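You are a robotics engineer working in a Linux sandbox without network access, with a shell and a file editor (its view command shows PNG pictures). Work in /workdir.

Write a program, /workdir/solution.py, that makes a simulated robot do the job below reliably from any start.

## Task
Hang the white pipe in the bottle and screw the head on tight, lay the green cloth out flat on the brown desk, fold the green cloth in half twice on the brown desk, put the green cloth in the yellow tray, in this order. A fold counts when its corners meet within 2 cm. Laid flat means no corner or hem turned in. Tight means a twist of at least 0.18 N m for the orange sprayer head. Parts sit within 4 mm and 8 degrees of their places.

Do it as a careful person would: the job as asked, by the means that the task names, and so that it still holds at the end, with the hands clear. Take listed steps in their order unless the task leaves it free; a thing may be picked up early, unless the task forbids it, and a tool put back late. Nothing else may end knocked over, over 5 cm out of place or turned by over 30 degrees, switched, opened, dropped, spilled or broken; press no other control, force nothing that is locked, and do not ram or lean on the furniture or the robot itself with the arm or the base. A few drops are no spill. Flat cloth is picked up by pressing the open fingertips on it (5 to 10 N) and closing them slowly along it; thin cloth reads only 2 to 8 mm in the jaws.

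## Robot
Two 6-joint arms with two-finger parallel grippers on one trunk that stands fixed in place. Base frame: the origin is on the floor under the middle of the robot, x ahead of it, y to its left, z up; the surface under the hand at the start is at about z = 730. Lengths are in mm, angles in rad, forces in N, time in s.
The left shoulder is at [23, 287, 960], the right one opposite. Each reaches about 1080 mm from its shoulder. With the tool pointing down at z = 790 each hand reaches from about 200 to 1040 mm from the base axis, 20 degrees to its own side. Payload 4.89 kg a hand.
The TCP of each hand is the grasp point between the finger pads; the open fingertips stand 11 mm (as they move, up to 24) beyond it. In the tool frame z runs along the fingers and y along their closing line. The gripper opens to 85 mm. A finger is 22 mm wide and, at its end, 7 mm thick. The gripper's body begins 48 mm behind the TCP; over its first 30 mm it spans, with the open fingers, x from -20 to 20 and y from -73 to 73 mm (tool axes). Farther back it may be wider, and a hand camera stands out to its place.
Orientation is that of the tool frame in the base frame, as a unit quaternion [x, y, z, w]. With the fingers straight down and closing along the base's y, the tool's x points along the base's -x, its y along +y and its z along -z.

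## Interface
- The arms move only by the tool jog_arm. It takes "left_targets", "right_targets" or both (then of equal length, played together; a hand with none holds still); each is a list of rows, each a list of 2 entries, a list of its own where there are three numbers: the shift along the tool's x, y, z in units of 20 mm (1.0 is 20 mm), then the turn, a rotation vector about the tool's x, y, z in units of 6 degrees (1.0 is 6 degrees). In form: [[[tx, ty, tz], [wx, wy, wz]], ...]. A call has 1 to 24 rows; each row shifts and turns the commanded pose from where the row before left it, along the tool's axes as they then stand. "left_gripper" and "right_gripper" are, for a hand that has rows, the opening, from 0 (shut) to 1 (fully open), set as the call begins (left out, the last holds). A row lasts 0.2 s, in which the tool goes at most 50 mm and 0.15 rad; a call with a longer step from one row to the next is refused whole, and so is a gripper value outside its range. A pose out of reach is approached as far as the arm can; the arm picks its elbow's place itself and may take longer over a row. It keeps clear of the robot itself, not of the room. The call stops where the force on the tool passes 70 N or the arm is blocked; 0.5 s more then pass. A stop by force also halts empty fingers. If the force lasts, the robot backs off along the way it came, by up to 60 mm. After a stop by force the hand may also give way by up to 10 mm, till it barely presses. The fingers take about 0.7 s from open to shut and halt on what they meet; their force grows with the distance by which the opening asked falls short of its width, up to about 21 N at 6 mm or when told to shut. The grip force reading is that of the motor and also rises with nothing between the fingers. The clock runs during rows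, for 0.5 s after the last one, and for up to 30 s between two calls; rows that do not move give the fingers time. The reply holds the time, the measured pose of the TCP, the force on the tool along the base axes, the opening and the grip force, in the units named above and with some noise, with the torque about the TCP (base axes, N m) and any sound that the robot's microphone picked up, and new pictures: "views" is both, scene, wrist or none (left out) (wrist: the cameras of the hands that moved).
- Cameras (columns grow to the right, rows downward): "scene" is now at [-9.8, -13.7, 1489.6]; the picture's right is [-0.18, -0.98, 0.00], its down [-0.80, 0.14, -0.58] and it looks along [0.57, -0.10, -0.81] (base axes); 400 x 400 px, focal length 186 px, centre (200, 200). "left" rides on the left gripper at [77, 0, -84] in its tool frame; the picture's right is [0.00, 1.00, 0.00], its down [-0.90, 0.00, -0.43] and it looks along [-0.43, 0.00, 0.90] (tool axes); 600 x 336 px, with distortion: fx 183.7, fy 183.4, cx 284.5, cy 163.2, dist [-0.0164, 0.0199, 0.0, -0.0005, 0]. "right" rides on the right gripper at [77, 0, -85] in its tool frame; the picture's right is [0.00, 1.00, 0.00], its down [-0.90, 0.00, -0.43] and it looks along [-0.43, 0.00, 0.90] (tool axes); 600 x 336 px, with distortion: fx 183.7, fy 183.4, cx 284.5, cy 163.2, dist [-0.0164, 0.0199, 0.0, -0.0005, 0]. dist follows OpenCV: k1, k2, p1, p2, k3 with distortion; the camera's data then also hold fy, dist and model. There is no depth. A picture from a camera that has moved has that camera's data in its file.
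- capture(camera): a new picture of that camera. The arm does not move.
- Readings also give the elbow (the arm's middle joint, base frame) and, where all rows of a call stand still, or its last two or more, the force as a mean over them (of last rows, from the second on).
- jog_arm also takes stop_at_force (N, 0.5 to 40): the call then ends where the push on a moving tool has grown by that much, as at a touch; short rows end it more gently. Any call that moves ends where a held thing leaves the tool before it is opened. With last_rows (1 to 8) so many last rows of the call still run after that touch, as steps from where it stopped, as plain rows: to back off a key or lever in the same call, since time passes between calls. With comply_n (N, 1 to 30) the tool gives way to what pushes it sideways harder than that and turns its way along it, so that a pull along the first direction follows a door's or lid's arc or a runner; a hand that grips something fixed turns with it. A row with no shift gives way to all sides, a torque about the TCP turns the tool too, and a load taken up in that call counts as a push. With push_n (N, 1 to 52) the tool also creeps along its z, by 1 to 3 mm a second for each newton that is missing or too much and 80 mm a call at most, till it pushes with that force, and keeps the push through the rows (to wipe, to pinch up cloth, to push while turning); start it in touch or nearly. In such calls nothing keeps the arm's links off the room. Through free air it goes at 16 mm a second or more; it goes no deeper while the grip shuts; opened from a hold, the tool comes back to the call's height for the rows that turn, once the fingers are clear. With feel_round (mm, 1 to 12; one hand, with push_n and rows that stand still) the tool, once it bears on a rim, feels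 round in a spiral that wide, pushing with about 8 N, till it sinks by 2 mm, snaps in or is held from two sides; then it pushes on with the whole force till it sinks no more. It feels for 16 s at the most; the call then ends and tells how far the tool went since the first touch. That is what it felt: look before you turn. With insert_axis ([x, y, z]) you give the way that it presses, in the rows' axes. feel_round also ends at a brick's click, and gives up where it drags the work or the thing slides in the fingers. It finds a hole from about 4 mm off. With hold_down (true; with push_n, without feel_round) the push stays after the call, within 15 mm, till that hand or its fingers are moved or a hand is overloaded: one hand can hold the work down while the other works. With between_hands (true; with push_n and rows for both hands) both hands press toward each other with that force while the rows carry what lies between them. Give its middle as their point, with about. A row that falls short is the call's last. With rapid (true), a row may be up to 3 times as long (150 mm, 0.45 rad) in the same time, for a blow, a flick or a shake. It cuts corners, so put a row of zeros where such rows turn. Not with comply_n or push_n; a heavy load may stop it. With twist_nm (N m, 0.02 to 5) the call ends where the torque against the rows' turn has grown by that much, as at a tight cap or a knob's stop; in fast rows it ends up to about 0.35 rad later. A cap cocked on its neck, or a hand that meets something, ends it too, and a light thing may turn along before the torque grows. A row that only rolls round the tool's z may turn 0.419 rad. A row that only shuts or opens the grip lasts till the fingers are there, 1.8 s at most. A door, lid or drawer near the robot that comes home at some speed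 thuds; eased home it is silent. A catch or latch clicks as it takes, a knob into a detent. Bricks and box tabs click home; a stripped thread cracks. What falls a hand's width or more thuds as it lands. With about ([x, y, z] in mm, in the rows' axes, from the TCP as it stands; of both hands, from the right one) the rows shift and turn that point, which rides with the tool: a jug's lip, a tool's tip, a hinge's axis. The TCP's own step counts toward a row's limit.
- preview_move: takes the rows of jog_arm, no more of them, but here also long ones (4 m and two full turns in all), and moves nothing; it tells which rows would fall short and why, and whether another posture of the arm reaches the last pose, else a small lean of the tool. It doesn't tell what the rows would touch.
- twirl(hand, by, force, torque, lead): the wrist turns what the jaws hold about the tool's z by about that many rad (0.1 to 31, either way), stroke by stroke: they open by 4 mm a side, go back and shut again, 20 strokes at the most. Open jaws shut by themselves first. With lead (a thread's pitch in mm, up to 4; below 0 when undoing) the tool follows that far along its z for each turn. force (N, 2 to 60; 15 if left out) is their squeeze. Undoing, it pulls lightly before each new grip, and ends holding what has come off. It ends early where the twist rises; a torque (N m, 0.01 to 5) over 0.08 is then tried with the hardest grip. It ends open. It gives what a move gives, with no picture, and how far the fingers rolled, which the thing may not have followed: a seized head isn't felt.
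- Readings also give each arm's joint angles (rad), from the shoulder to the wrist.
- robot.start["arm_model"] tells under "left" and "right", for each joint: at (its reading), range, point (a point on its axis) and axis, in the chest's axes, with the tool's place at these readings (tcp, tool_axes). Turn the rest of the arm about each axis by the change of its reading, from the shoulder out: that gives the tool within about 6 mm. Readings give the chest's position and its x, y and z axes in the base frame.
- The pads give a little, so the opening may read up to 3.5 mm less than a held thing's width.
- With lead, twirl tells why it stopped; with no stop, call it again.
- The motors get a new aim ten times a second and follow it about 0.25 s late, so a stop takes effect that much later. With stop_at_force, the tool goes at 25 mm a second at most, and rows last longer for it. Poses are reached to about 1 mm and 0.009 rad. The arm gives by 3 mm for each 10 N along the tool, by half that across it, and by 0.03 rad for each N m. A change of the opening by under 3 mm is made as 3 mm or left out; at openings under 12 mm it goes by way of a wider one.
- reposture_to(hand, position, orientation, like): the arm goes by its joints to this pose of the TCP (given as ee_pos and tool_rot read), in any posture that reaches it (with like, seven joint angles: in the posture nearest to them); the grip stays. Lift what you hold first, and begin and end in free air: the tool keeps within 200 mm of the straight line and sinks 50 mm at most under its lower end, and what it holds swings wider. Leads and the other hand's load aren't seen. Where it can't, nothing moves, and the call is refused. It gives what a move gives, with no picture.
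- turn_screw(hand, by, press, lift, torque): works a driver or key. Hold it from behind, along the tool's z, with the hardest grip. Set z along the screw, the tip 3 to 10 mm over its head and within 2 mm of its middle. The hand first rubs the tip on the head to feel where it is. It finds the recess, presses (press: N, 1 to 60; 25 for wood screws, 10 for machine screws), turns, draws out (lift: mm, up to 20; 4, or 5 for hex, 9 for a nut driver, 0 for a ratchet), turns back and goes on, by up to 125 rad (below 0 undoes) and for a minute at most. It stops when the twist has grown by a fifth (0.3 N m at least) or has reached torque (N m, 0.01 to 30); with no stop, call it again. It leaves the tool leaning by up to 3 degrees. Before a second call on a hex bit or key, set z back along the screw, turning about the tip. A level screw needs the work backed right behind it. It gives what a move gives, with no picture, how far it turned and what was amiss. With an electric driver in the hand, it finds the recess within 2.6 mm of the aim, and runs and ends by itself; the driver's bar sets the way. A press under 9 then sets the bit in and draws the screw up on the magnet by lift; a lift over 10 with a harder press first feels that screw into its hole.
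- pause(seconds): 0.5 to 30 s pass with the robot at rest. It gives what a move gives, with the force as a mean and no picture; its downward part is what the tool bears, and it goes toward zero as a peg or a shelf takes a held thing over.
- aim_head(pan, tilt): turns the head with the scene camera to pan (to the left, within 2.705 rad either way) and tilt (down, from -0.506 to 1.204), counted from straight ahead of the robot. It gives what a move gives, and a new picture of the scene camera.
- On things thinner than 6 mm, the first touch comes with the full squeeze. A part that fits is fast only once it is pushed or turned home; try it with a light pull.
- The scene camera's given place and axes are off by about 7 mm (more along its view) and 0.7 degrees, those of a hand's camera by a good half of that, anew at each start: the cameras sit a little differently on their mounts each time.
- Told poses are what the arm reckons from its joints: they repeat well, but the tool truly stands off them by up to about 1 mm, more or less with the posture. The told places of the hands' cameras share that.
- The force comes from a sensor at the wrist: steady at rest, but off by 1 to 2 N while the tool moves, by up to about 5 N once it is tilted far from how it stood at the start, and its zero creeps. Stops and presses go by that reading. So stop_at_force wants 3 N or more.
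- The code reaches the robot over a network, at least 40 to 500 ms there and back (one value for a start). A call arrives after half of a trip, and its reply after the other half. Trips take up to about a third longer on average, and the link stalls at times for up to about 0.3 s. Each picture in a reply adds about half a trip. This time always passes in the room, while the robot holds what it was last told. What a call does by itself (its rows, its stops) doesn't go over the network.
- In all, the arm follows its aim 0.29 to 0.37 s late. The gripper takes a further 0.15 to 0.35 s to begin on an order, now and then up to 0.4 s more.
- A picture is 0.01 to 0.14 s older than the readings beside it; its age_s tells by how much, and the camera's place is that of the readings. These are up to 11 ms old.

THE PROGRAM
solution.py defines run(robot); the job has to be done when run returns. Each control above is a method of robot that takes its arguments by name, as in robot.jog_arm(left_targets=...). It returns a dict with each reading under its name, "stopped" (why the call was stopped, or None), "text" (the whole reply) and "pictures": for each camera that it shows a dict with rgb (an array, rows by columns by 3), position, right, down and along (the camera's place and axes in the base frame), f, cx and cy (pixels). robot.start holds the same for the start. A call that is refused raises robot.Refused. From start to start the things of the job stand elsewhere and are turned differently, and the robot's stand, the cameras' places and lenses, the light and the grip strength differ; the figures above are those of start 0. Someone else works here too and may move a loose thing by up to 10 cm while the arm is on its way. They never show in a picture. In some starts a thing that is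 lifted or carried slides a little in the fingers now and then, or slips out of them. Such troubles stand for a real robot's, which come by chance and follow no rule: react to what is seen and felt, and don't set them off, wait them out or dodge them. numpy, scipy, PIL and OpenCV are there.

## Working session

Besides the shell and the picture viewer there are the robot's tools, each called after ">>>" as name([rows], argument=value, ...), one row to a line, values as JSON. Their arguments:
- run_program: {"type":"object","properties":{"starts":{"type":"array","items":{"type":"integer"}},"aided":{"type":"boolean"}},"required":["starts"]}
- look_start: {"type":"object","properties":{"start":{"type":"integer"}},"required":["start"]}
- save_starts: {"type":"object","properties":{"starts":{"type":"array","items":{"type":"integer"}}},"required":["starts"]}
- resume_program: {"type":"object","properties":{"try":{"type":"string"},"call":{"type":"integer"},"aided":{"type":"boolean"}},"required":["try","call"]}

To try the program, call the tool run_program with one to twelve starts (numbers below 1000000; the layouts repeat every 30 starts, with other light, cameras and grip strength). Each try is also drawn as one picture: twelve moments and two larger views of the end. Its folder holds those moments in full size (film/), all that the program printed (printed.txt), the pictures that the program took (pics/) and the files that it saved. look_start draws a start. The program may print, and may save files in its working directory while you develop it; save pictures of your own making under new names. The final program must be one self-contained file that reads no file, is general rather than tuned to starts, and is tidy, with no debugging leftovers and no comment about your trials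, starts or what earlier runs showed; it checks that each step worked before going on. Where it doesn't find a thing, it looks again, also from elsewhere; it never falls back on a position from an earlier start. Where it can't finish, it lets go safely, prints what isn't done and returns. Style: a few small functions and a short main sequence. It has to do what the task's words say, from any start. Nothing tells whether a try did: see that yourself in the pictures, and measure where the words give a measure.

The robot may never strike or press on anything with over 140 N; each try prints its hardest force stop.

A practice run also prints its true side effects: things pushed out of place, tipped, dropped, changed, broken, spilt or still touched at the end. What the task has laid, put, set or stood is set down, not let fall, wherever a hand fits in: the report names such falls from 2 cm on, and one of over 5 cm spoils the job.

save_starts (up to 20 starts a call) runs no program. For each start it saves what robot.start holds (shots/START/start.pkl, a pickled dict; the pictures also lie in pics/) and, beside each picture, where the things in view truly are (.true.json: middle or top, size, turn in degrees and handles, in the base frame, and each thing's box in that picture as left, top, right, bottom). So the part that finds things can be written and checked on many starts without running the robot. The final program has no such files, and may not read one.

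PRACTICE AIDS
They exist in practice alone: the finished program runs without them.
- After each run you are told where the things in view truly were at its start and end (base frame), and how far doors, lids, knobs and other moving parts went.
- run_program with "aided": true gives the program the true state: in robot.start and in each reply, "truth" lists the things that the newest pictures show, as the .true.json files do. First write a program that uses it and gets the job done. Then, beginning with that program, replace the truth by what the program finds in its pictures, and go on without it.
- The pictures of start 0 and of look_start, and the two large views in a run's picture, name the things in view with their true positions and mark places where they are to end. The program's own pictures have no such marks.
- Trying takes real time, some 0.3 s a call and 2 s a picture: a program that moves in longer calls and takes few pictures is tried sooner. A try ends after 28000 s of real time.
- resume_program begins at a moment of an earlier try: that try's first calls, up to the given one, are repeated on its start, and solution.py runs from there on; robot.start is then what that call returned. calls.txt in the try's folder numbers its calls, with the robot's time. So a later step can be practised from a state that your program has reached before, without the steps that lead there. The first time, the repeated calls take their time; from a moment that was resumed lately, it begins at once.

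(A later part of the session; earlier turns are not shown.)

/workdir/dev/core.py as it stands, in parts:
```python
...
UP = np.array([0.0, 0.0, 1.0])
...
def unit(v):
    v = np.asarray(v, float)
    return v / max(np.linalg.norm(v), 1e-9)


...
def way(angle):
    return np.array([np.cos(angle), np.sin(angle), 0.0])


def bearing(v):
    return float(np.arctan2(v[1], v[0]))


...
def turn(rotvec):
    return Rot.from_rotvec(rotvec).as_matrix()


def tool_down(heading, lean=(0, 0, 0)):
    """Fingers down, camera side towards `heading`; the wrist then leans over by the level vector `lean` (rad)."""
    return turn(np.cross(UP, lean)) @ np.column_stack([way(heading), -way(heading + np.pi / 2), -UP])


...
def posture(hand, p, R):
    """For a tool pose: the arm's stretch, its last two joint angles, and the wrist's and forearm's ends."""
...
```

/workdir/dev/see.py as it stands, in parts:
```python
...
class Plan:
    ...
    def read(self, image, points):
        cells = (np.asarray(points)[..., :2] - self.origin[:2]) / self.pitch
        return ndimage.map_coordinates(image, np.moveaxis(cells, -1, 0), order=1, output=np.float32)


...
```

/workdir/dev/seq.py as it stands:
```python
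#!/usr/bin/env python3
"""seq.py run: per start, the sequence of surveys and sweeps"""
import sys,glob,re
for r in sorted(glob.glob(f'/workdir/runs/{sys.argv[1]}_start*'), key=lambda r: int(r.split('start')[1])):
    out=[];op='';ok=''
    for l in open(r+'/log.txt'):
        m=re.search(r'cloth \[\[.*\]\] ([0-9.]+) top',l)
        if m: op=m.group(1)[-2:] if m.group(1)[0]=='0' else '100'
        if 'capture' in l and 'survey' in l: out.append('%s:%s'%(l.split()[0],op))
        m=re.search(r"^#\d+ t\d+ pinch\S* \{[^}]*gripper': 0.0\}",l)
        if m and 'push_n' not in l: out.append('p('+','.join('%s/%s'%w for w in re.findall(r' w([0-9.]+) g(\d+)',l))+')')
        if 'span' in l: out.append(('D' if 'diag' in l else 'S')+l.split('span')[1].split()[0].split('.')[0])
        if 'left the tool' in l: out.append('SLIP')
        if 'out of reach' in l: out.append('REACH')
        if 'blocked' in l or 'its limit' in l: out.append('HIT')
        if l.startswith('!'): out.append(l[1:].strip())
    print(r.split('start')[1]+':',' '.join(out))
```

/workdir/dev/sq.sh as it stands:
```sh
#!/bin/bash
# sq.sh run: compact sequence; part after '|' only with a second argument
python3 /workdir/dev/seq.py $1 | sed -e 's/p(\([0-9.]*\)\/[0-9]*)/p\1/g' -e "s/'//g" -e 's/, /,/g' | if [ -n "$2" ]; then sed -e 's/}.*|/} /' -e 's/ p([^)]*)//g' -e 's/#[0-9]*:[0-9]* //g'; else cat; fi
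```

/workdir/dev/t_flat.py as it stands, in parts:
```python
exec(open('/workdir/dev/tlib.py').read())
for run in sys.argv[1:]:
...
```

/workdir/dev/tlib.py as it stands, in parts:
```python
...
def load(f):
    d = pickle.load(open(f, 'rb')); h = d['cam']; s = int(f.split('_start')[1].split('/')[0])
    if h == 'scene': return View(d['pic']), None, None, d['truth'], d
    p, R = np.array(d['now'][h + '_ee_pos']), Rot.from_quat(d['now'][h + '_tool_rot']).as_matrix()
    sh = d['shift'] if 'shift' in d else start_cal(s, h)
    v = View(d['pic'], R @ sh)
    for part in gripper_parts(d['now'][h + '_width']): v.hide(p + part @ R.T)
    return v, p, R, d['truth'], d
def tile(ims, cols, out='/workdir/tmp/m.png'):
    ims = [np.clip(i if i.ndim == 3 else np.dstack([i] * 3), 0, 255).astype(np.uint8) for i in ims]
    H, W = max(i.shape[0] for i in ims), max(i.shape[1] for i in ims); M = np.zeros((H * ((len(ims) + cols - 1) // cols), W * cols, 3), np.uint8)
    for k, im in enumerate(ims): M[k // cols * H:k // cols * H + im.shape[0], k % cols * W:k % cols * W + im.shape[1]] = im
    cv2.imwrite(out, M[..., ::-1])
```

```bash
cd /workdir/dev; ./sq.sh 037 1; W=10 python3 sheet.py 037 5 1.75 175
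```

```text
0: {in: 70,h: 25,lat: 50,lean: 0.6,lat2: 40}  p 2.80 2.80 S280 F1 [6,317,314,316,313,3] z [1,1,1,2] t12 [136x312 g10 a46] p2.0 p 2.00 up [6,315,311,315,311,4] z [1,1,1,3] t44 z3.5 in [5,314,296,313,296,24] z [1,1,1,17] t29 w 2.00 shut [6,316,291,315,290,61] z [1,1,1,51] t51 held [6,193,49,193,46,197] z [1,1,1,38] t39 F2 [5,192,40,192,35,207] z [1,1,1,17] t37 [150x250 g74 a31] p6.0 p 6.00 up [5,146,52,147,47,168] z [1,1,1,14] t50 REACH z2.6 in [21,99,50,117,41,126] z [11,1,3,13] t39 w 2.50 air [12,178,200,169,205,228] z [131,127,2,10] t141 T [19,71,180,53,186,228] z [9,3,1,7] t41 [149x184 g48 a24]
1: {in: 70,h: 38,lat: 50,lean: 0.6,lat2: 40}  p 2.90 2.30 S278 F1 [7,311,303,310,302,8] z [6,1,1,2] t14 [139x309 g12 a46] p2.0 p 2.00 up [7,314,306,313,305,8] z [6,1,1,3] t56 z2.6 in [7,276,296,274,295,26] z [6,1,5,23] t31 w 8.70 shut [6,267,276,266,275,25] z [5,1,28,46] t55 held [5,49,45,50,47,18] z [5,1,37,45] t45 F2 [5,26,19,24,18,16] z [2,1,22,9] t22 [137x128 g14 a19] p2.9 p 2.90 up [5,22,16,21,15,20] z [2,1,20,10] t72 REACH z3.6 in [10,30,10,36,15,28] z [23,13,40,26] t40 w 4.10 air [4,18,11,18,11,22] z [146,142,144,139] t150 T [8,19,14,23,17,23] z [12,4,21,17] t45 [145x100 g22 a14]
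2: {in: 70,h: 25,lat: 62,lean: 0.6,lat2: 40}  p 2.60 2.60 S243 F1 [276,276,6,5,274,274] z [2,3,4,8] t14 [127x274 g9 a38] p3.5 p 3.50 up [276,277,6,5,273,274] z [2,3,4,8] t40 z3.4 in [249,249,17,4,240,240] z [22,3,4,34] t39 w 2.60 shut [196,196,28,4,216,216] z [12,3,4,20] t48 held [41,41,23,5,46,49] z [27,4,5,30] t34 F2 [36,35,24,4,36,36] z [14,1,3,28] t30 [128x126 g9 a17] p0.6 p 0.60 up [40,39,26,4,36,37] z [14,1,3,27] t29 REACH z3.8 in [53,54,24,5,40,42] z [32,5,8,19] t32 w 3.20 air [130,33,15,144,127,48] z [117,2,141,106] t145 T [66,31,16,86,77,41] z [9,2,1,12] t32 [136x172 g40 a21]
3: {in: 70,h: 38,lat: 62,lean: 0.6,lat2: 65}  p 2.30 2.30 S278 F1 [3,314,313,312,311,3] z [2,1,1,2] t14 [137x309 g9 a46] p4.0 p 4.00 up [3,307,305,307,305,39] z [1,1,2,3] t48 z3.5 in [5,303,274,307,277,37] z [2,1,4,18] t23 w 1.70 shut [5,304,264,308,267,83] z [2,1,5,44] t44 held [5,220,55,224,54,224] z [2,1,1,25] t43 F2 [5,219,50,224,48,228] z [2,1,1,17] t43 [149x265 g70 a33] p4.0 p 4.00 up [4,209,66,212,65,207] z [2,1,1,16] t60 REACH z3.0 in [3,105,88,107,87,109] z [2,1,1,18] t42 w 1.70 air [58,147,171,141,178,209] z [58,1,6,11] t135 T [42,114,182,150,163,204] z [1,1,1,10] t50 [181x202 g46 a32]
5: {in: 70,h: 38,lat: 50,lean: 0.6,lat2: 65}  p 2.40 2.40 S279 F1 [4,315,313,317,315,8] z [2,1,3,11] t29 [140x316 g24 a44] p1.9 p 1.90 up [4,315,313,316,314,9] z [2,1,3,11] t52 z2.8 in [3,304,302,303,301,10] z [13,11,3,12] t30 w 2.90 shut [4,283,280,287,285,9] z [50,52,3,12] t52 held [6,28,27,34,32,2] z [30,36,3,4] t39 F2 [3,13,13,10,10,1] z [4,5,3,4] t19 [139x125 g7 a19] p3.5 p 3.50 up [8,8,6,8,5,3] z [7,7,3,5] t59 z4.0 in [13,6,4,14,10,4] z [13,18,10,14] t23 w 4.00 air [13,9,7,15,12,3] z [125,129,132,131] t136 T [11,10,8,14,12,3] z [5,8,4,6] t43 [149x113 g14 a17]
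6: {in: 70,h: 25,lat: 62,lean: 0.6,lat2: 40}  p 2.90 2.90 S280 F1 [4,317,316,316,315,2] z [2,1,1,1] t13 [137x312 g8 a46] p1.9 p 1.90 up [4,316,313,315,312,3] z [2,1,1,3] t43 z3.7 in [3,313,296,313,296,23] z [2,1,1,16] t28 w 1.60 shut [3,315,269,315,268,81] z [2,1,1,38] t38 held [3,258,67,259,65,250] z [2,1,1,17] t36 F2 [3,258,66,259,64,252] z [2,1,1,18] t36 [141x281 g73 a35] p4.8 p 4.80 up [8,219,89,225,86,214] z [1,1,1,18] t50 REACH z3.2 in [67,75,81,134,89,105] z [17,1,3,34] t39 w 1.90 air [121,176,151,131,169,200] z [108,1,7,7] t145 T [114,34,186,142,157,187] z [8,1,1,7] t48 [177x197 g58 a30]
7: {in: 70,h: 38,lat: 62,lean: 0.6,lat2: 40}  p 2.90 3.20 S278 F1 [4,315,312,313,310,4] z [2,1,1,1] t13 [137x311 g9 a46] p4.0 p 4.00 up [4,314,309,311,306,5] z [2,1,1,3] t62 z3.5 in [4,261,265,260,264,7] z [2,1,1,4] t31 w 2.20 shut [4,242,235,240,234,43] z [2,1,1,43] t45 held [4,155,41,154,39,146] z [2,1,1,25] t43 F2 [4,154,46,153,44,151] z [2,1,1,28] t43 [148x200 g78 a24] p2.5 p 2.50 up [4,126,45,126,42,131] z [2,1,1,24] t59 REACH z3.1 in [41,151,49,110,50,130] z [1,1,16,24] t43 w 2.50 air [49,59,104,22,89,68] z [33,1,8,31] t135 T [48,54,73,8,44,50] z [4,1,2,14] t59 [140x150 g52 a17]
8: {in: 70,h: 25,lat: 50,lean: 0.6,lat2: 40}  p 2.70 2.70 S280 F1 [7,316,311,315,310,5] z [9,2,1,2] t11 [136x310 g9 a46] p3.9 p 3.90 up [7,314,309,312,308,4] z [9,2,1,3] t40 z3.1 in [7,291,278,290,278,19] z [9,2,14,27] t33 w 0.00 shut [7,287,229,286,229,70] z [9,2,14,41] t41 held [7,304,292,303,291,18] z [9,2,13,19] t30 F2 [7,304,292,303,291,18] z [9,2,13,19] t30 [138x307 g18 a44] p3.5 p 3.50 up [7,307,301,306,300,7] z [9,2,28,28] t53 REACH REACH REACH REACH REACH z202.4 REACH REACH in [7,315,309,314,308,10] z [9,2,1,3] t23 w 0.00 REACH air [7,315,309,314,308,10] z [9,2,1,3] t23 T [7,315,309,314,308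,10] z [9,2,1,3] t23 [136x314 g11 a45]
9: {in: 70,h: 38,lat: 50,lean: 0.6,lat2: 65}  p 2.70 2.40 S280 F1 [5,318,315,317,314,3] z [5,1,1,1] t13 [137x309 g8 a45] p2.1 p 2.10 up [5,316,313,315,311,4] z [5,1,1,3] t56 z3.8 in [5,293,291,292,290,5] z [5,1,8,11] t27 w 1.50 shut [5,270,263,269,262,10] z [5,1,36,42] t42 held [8,191,27,192,31,179] z [8,1,1,25] t45 F2 [7,192,21,192,22,186] z [7,1,1,18] t45 [147x231 g61 a29] p3.9 p 3.90 up [6,202,25,203,26,196] z [7,1,13,17] t65 REACH z3.2 in [5,167,23,164,24,162] z [6,1,1,15] t44 w 2.10 air [25,109,179,126,184,136] z [4,1,2,114] t134 T [24,112,22,128,26,105] z [4,1,2,13] t60 [136x184 g26 a25]
10: {in: 70,h: 25,lat: 62,lean: 0.6,lat2: 65}  p 2.80 2.80 S244 F1 [275,282,8,8,267,274] z [6,2,3,10] t17 [126x278 g10 a38] p3.6 p 3.60 up [274,280,9,8,265,271] z [7,2,4,9] t41 z3.7 in [235,241,28,8,229,235] z [1,3,4,25] t27 w 2.00 shut [237,243,63,8,213,219] z [4,3,5,46] t46 held [243,249,231,8,53,59] z [4,3,5,28] t42 F2 [243,249,239,8,44,51] z [4,2,3,18] t40 [125x249 g49 a30] p2.0 p 2.00 up [257,264,239,7,65,70] z [4,2,3,17] t44 REACH z3.2 in [214,220,156,7,70,77] z [6,2,3,6] t32 w 2.00 air [87,102,105,26,87,112] z [70,5,6,1] t137 T [99,135,133,44,112,114] z [6,29,7,1] t55 [181x190 g51 a30]
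11: {in: 70,h: 38,lat: 62,lean: 0.6,lat2: 65}  p 2.80 2.80 S278 F1 [5,314,315,311,312,4] z [2,1,1,4] t12 [137x311 g12 a45] p2.1 p 2.10 up [5,313,312,309,308,2] z [2,1,1,3] t55 z2.9 in [5,313,300,310,298,32] z [2,1,1,30] t30 w 2.10 shut [6,313,282,311,280,65] z [1,1,1,48] t48 held [5,181,56,182,52,187] z [1,1,2,34] t42 F2 [5,179,59,181,54,201] z [1,1,2,21] t39 [170x236 g64 a32] p3.5 p 3.50 up [6,144,57,145,52,157] z [1,1,2,15] t68 REACH z3.6 in [5,95,71,96,67,125] z [3,1,7,13] t36 w 2.80 air [16,24,120,32,122,114] z [108,106,85,49] t145 T [7,40,111,37,109,139] z [5,4,1,56] t74 [186x117 g45 a18]
12: {in: 70,h: 25,lat: 50,lean: 0.6,lat2: 40}  p 2.40 2.90 S280 F1 [5,319,312,316,309,11] z [2,1,1,10] t15 [138x312 g10 a46] p1.9 p 1.90 up [5,317,310,313,307,12] z [2,1,1,11] t41 z3.6 in [4,318,300,315,297,25] z [2,1,4,20] t24 w 1.90 shut [4,318,288,315,285,58] z [2,1,4,50] t50 held [4,176,33,173,32,181] z [2,1,1,29] t40 F2 [4,175,15,173,14,183] z [2,1,1,8] t39 [159x216 g63 a29] p7.2 p 7.20 up [5,174,16,170,15,178] z [2,1,1,7] t47 REACH z3.7 in [12,125,15,126,13,128] z [23,11,12,16] t32 w 2.40 air [1,152,171,152,173,135] z [130,131,10,11] t131 T [3,44,152,46,153,142] z [3,1,1,8] t45 [141x169 g37 a22]
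```

View /workdir/tmp/m.png

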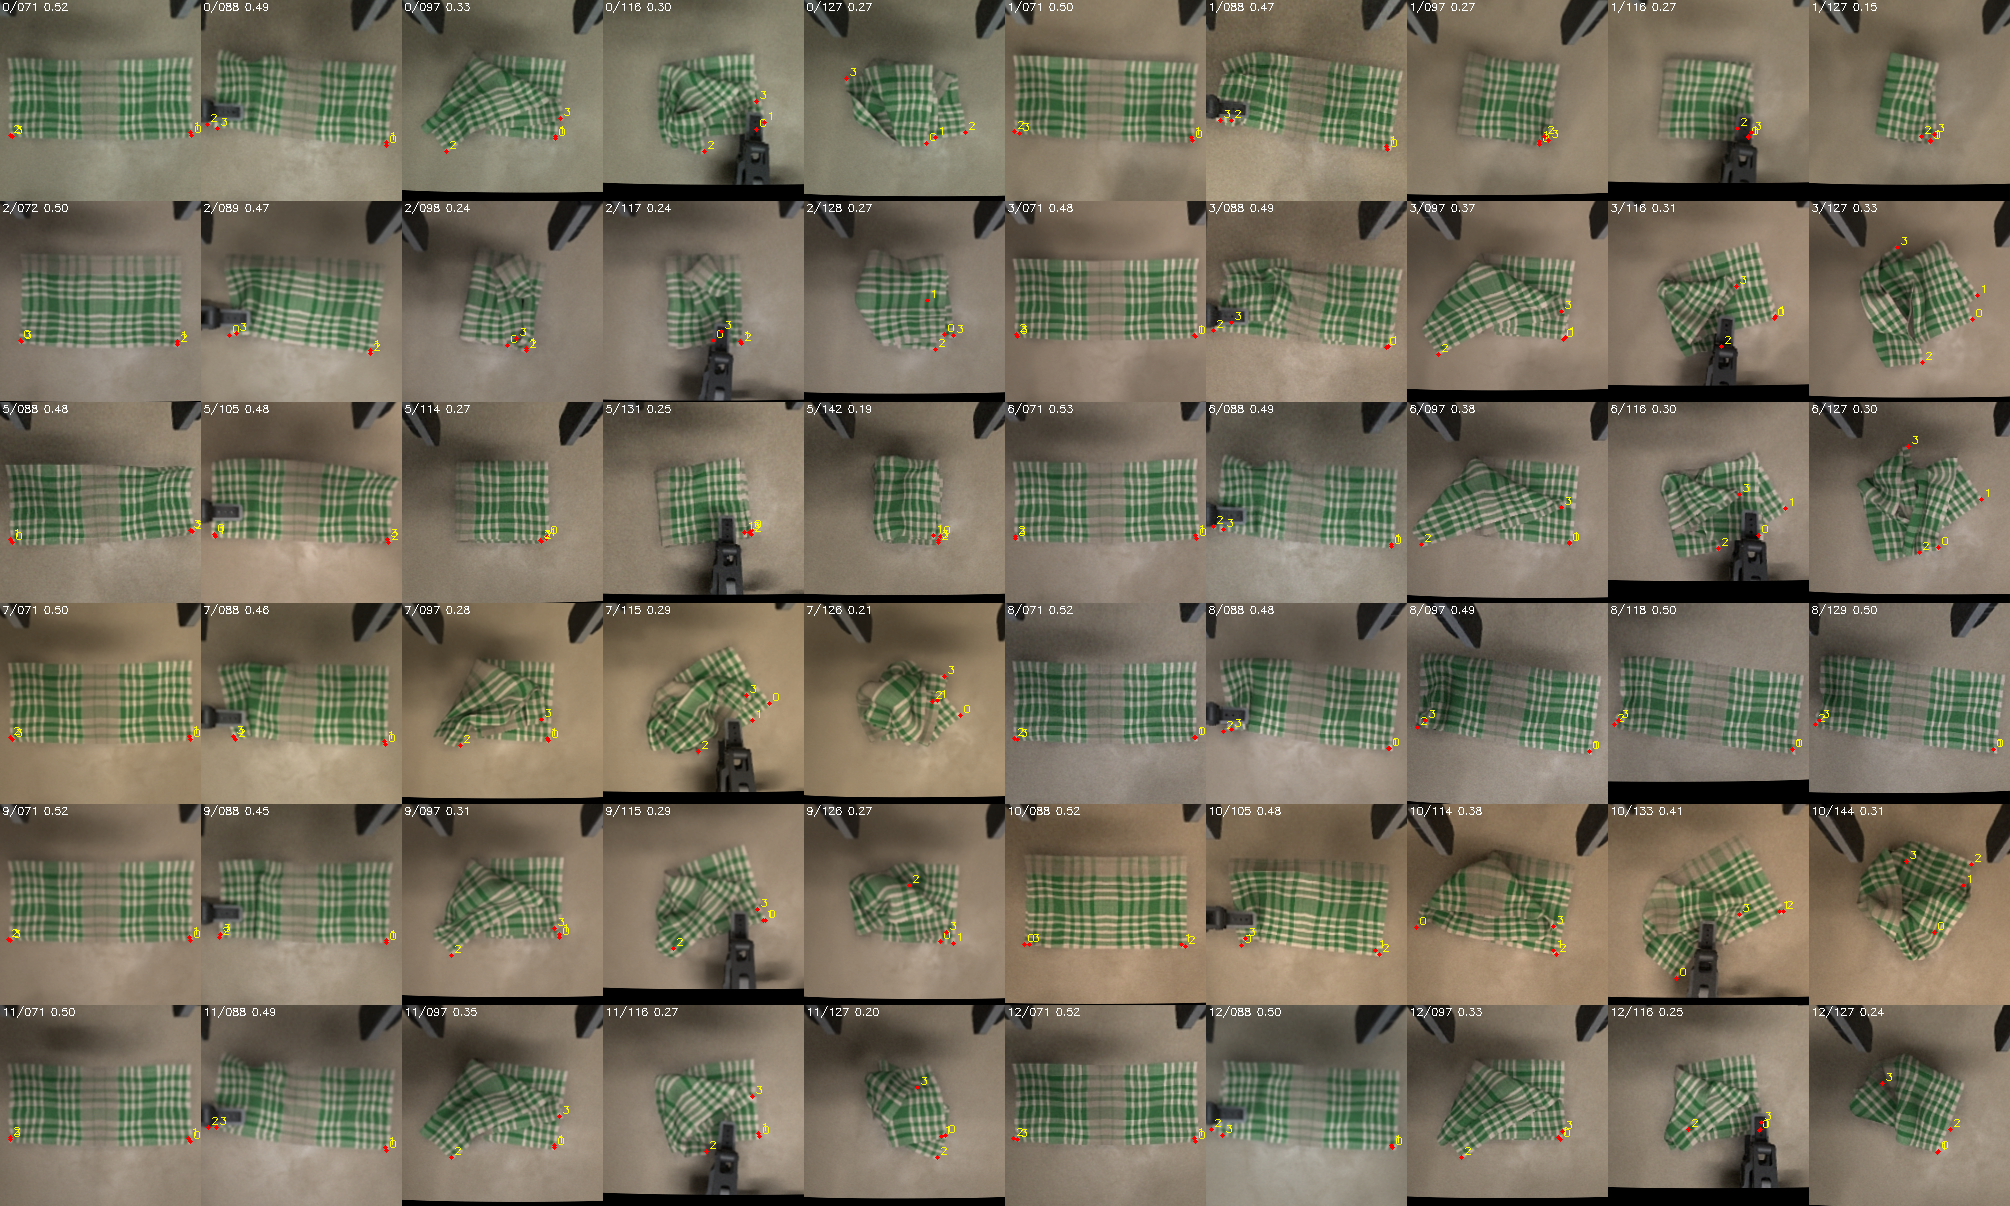

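```bash
cd /workdir/dev; cat > raw.py <<'E'
#!/usr/bin/env python3
"""raw.py run cols who starts [x0 x1 y0 y1 scale]: raw crops of the captures whose caller matches"""
exec(open('/workdir/dev/tlib.py').read())
run, cols, key, starts = sys.argv[1], int(sys.argv[2]), sys.argv[3], sys.argv[4].split(','); ims = []
x0, x1, y0, y1, sc = [float(a) for a in sys.argv[5:10]] if len(sys.argv) > 5 else (116, 452, 0, 336, 1)
for s in starts:
    for f in sorted(glob.glob(f'/workdir/runs/{run}_start{s}/c*.pkl')):
        d = pickle.load(open(f, 'rb'))
        if not d['who'].startswith(tuple(key.split(','))): continue
        im = np.asarray(d['pic']['rgb']).astype(np.float32); im = np.clip(im * 115 / max(np.median(im), 30), 0, 255).astype(np.uint8)
        im = cv2.resize(im[int(y0):int(y1), int(x0):int(x1)], None, fx=sc, fy=sc, interpolation=cv2.INTER_CUBIC)
        cv2.putText(im, s + '/' + f[-7:-4], (2, 12), 0, .4, (255, 255, 255)); ims.append(im)
tile(ims, cols)
E
python3 raw.py 037 6 'scoop<fold_twice,fold_twice' 0,3,7,9,5,1 116 452 30 336 0.95
```

```text
(no output)
```

View /workdir/tmp/m.png

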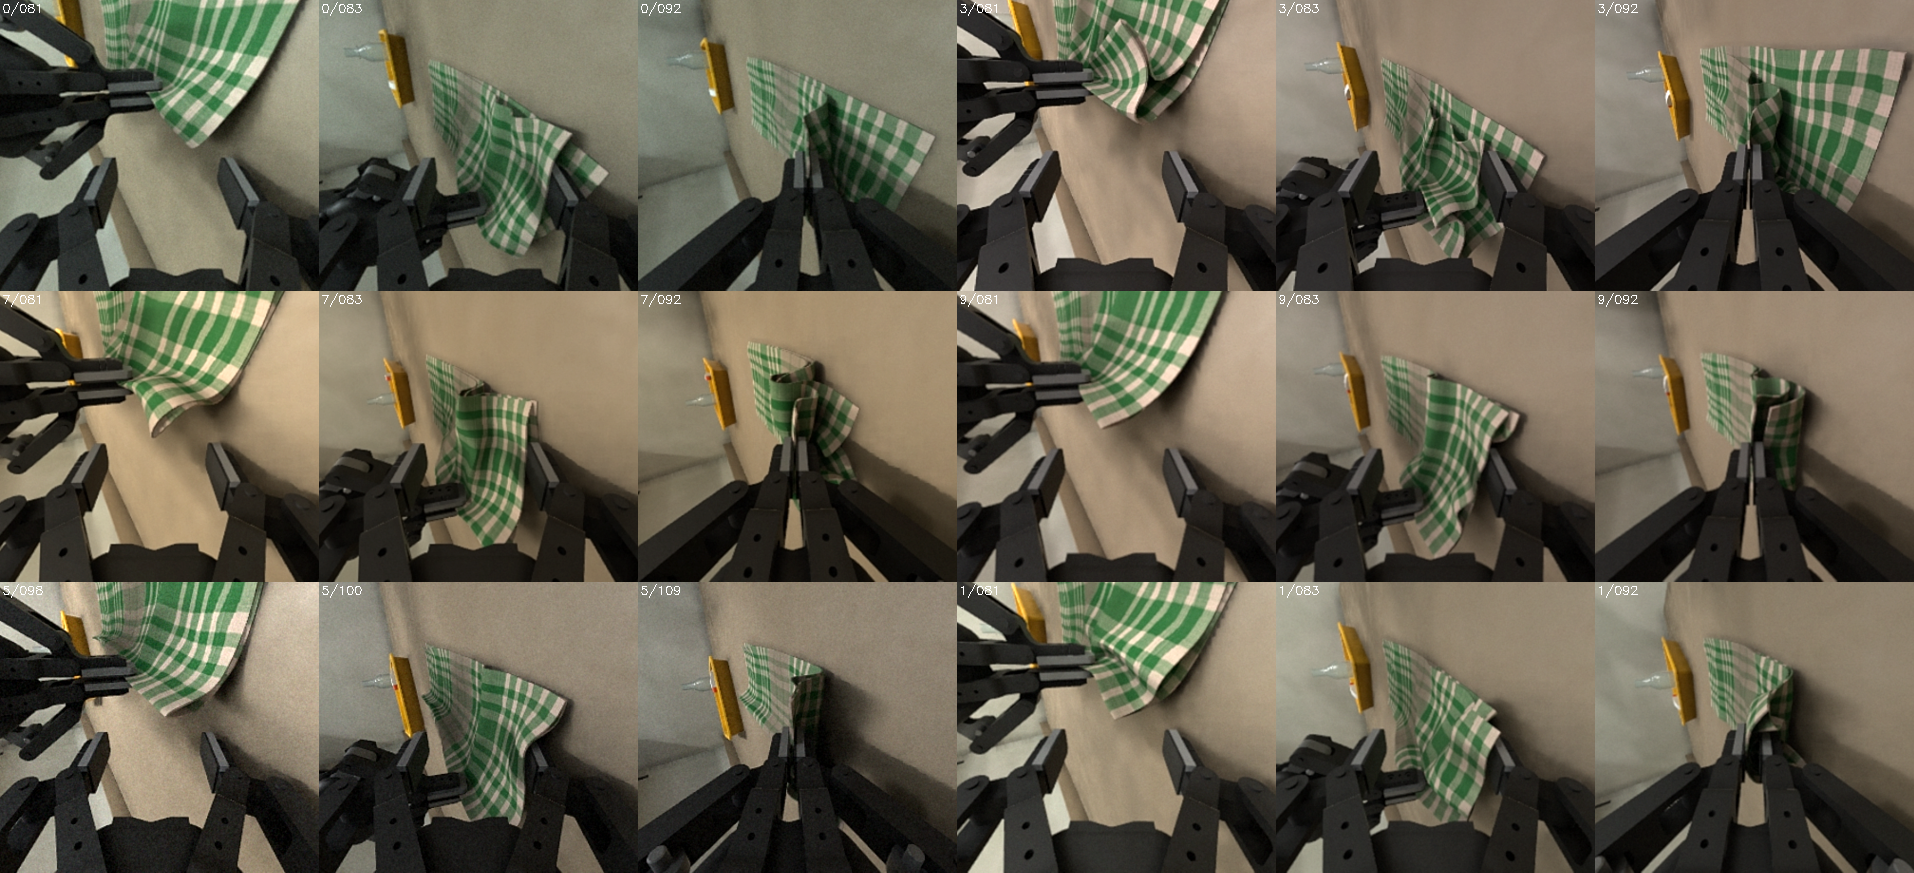

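```bash
cd /workdir/dev
grep -h "out of reach" ../runs/037_start5/log.txt | cut -c1-420; grep -n "scoop<transfer" ../runs/037_start5/log.txt | cut -c1-220 | head -20
cat > t_f.py <<'E'
exec(open('tlib.py').read())
X,Y=way(0),way(np.pi/2)
def flap(S,e,n,W,d,th):
    F=S+W*e; a=unit(S+d*n-F); a=a*np.sign(np.cross(a,S-F)[2]); Q=turn(a*th)
    return Q,lambda p:F+Q@(p-F)
for hand,S,e,n,W,d in (('left',np.array([630,327,730.]),-X,-Y,138,200),('left',np.array([630,400,730.]),-X,-Y,157,200),('right',np.array([490,170,730.]),-Y,X,157,138),('right',np.array([490,250,730.]),-Y,X,157,138)):
  for cam in (-1,1):
    Q,mv=flap(S,e,n,W,d,.96); R0=np.column_stack([cam*e,np.cross(n,cam*e),n]); R=Q@R0; p=mv(S+W/2*e+5*n)
    print(hand,cam,p,'z',R[:,2]*10,'y',R[:,1]*10,np.array(posture(hand,p,R)[:3])*[1,10,10],posture(hand,p,R)[3])
    for lean in (-1.05,-.5,0,.6):
        q=S+W/2*e+(lean+1.05)/1.65*280*n*(hand=='left')+30*UP
        print('   ',lean,np.array(posture(hand,q,tool_down(bearing(cam*e),lean*n))[:3])*[1,10,10])
E
python3 t_f.py
```

```text
219:#115 t268 scoop<transfer  r [430.4, -299.8, 1100.1] F[0, 0, -1] Tz0.01 w85.1 g0
223:#118 t280 pinch_all<scoop<transfer {'push_n': 7, 'left_gripper': 0.0} l [604.8, 153.8, 758.4] F[0, 2, 7] Tz0.08 w4.5 g8
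225:#119 t281 pinch_all<scoop<transfer {'left_gripper': 0.0} l [604.5, 153.9, 760.9] F[0, 2, 0] Tz0.10 w3.5 g8
228:#120 t282 scoop<transfer  l [604.8, 159.5, 793.4] F[0, 1, 0] Tz0.06 w3.5 g7
231:#121 t287 scoop<transfer {'right_gripper': 0.8235294117647058} r [510.3, 210.0, 790.3] F[-2, -1, -1] Tz0.20 w70.4 g0
233:#122 t288 scoop<transfer {'stop_at_force': 4} r [510.2, 209.8, 776.0] F[-2, -1, 0] Tz0.22 w70.1 g0 stopped in row 6 (right hand): the force on the tool changed by as much as was asked; the commanded pose now lies on 
235:#123 t290 scoop<transfer  r [551.0, 207.3, 778.7] F[-2, -1, -2] Tz0.23 w70.4 g0
236:#124 capture right scoop<transfer
237:#125 t293 scoop<transfer  r [558.9, 79.8, 779.9] F[-2, 0, -2] Tz0.11 w70.4 g0
239:#126 capture right scoop<transfer
241:#127 t295 scoop<transfer  l [604.9, 171.2, 767.5] F[-1, 1, 0] Tz0.08 w3.5 g7
243:#128 t296 grip<scoop<transfer {'left_gripper': 0.47058823529411764} l [604.8, 171.1, 767.4] F[-1, 1, 0] Tz0.07 w40.8 g0
245:#129 t298 scoop<transfer  l [665.0, 169.1, 887.1] F[0, 1, 0] Tz0.07 w40.8 g0
249:#132 t304 scoop<transfer  l [429.0, 480.2, 1099.6] F[0, 0, 0] Tz0.00 w85.1 g0
left -1 [542.1 308.9 774.2] z [ 2.  -8.6 -4.7] y [-6.7 -4.7  5.7] [337.8  25.8 -16.9] [493.8 517.6 886.8]
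    -1.05 [419.9  24.4 -23.2]
    -0.5 [388.6  20.7 -30. ]
    0 [455.7  15.7  28.8]
    0.6 [609.9  10.9  24.4]
left 1 [542.1 308.9 774.2] z [ 2.  -8.6 -4.7] y [ 6.7  4.7 -5.7] [337.8  25.8  14.5] [493.8 517.6 886.8]
    -1.05 [419.9  24.4   8.2]
    -0.5 [388.6  20.7   1.5]
    0 [455.7  15.7  -2.6]
    0.6 [609.9  10.9  -7. ]
left -1 [531.8 379.6 778.1] z [ 2.1 -8.4 -5.1] y [-6.4 -5.1  5.7] [349.8  24.7 -15.7] [481.7 582.2 900.5]
    -1.05 [439.8  23.5 -21.7]
    -0.5 [375.1  20.5 -28.2]
    0 [414.9  15.7  30.1]
    0.6 [550.   10.6  25.3]
left 1 [531.8 379.6 778.1] z [ 2.1 -8.4 -5.1] y [ 6.4  5.1 -5.7] [349.8  24.7  15.7] [481.7 582.2 900.5]
    -1.05 [439.8  23.5   9.7]
    -0.5 [375.1  20.5   3.2]
    0 [414.9  15.7  -1.3]
    0.6 [550.   10.6  -6.1]
right -1 [510.4  78.  769.4] z [ 7.6  2.1 -6.2] y [ 6.2 -5.4  5.7] [451.6  19.6  26.5] [326.6  26.8 918.3]
    -1.05 [495.6  23.3  21.5]
    -0.5 [492.2  19.2  23. ]
    0 [556.3  15.7  22.4]
    0.6 [666.9  12.7  20.5]
right 1 [510.4  78.  769.4] z [ 7.6  2.1 -6.2] y [-6.2  5.4 -5.7] [451.6  19.6  -4.9] [326.6  26.8 918.3]
    -1.05 [495.6  23.3  -9.9]
    -0.5 [492.2  19.2  -8.4]
    0 [556.3  15.7  -9. ]
    0.6 [666.9  12.7 -11. ]
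right -1 [510.4 158.  769.4] z [ 7.6  2.1 -6.2] y [ 6.2 -5.4  5.7] [519.1  20.3  27.3] [326.6 106.8 918.3]
    -1.05 [563.8  23.9  22.3]
    -0.5 [562.1  19.5  23.9]
    0 [620.4  15.7  23.3]
    0.6 [722.   12.3  21.2]
right 1 [510.4 158.  769.4] z [ 7.6  2.1 -6.2] y [-6.2  5.4 -5.7] [519.1  20.3  -4.1] [326.6 106.8 918.3]
    -1.05 [563.8  23.9  -9.1]
    -0.5 [562.1  19.5  -7.5]
    0 [620.4  15.7  -8.1]
    0.6 [722.   12.3 -10.2]
```

```bash
cd /workdir/dev; ls ../runs/037_start5/film | head -20; python3 - <<'E'
exec(open('tlib.py').read())
a=cv2.imread('/workdir/start0/pics/000_scene.png')[...,::-1]
d=pickle.load(open('/workdir/runs/037_start5/c100.pkl','rb')); b=np.asarray(d['pic']['rgb'])
d=pickle.load(open('/workdir/runs/037_start5/c098.pkl','rb')); c=np.asarray(d['pic']['rgb'])
g=lambda i:(255*(i/255.)**.55).astype(np.uint8)
fs=sorted(glob.glob('/workdir/runs/037_start5/film/*'))
tile([g(cv2.resize(a[20:220,40:240],None,fx=3,fy=3,interpolation=cv2.INTER_CUBIC)),g(cv2.resize(b[100:336,0:240],None,fx=2.5,fy=2.5,interpolation=cv2.INTER_CUBIC)),g(cv2.resize(c[0:236,0:240],None,fx=2.5,fy=2.5,interpolation=cv2.INTER_CUBIC))],3)
E
```

```text
00_0s.png
01_20s.png
02_41s.png
03_67s.png
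04_90s.png
05_107s.png
06_134s.png
07_160s.png
08_187s.png
09_236s.png
10_279s.png
11_326s.png
```

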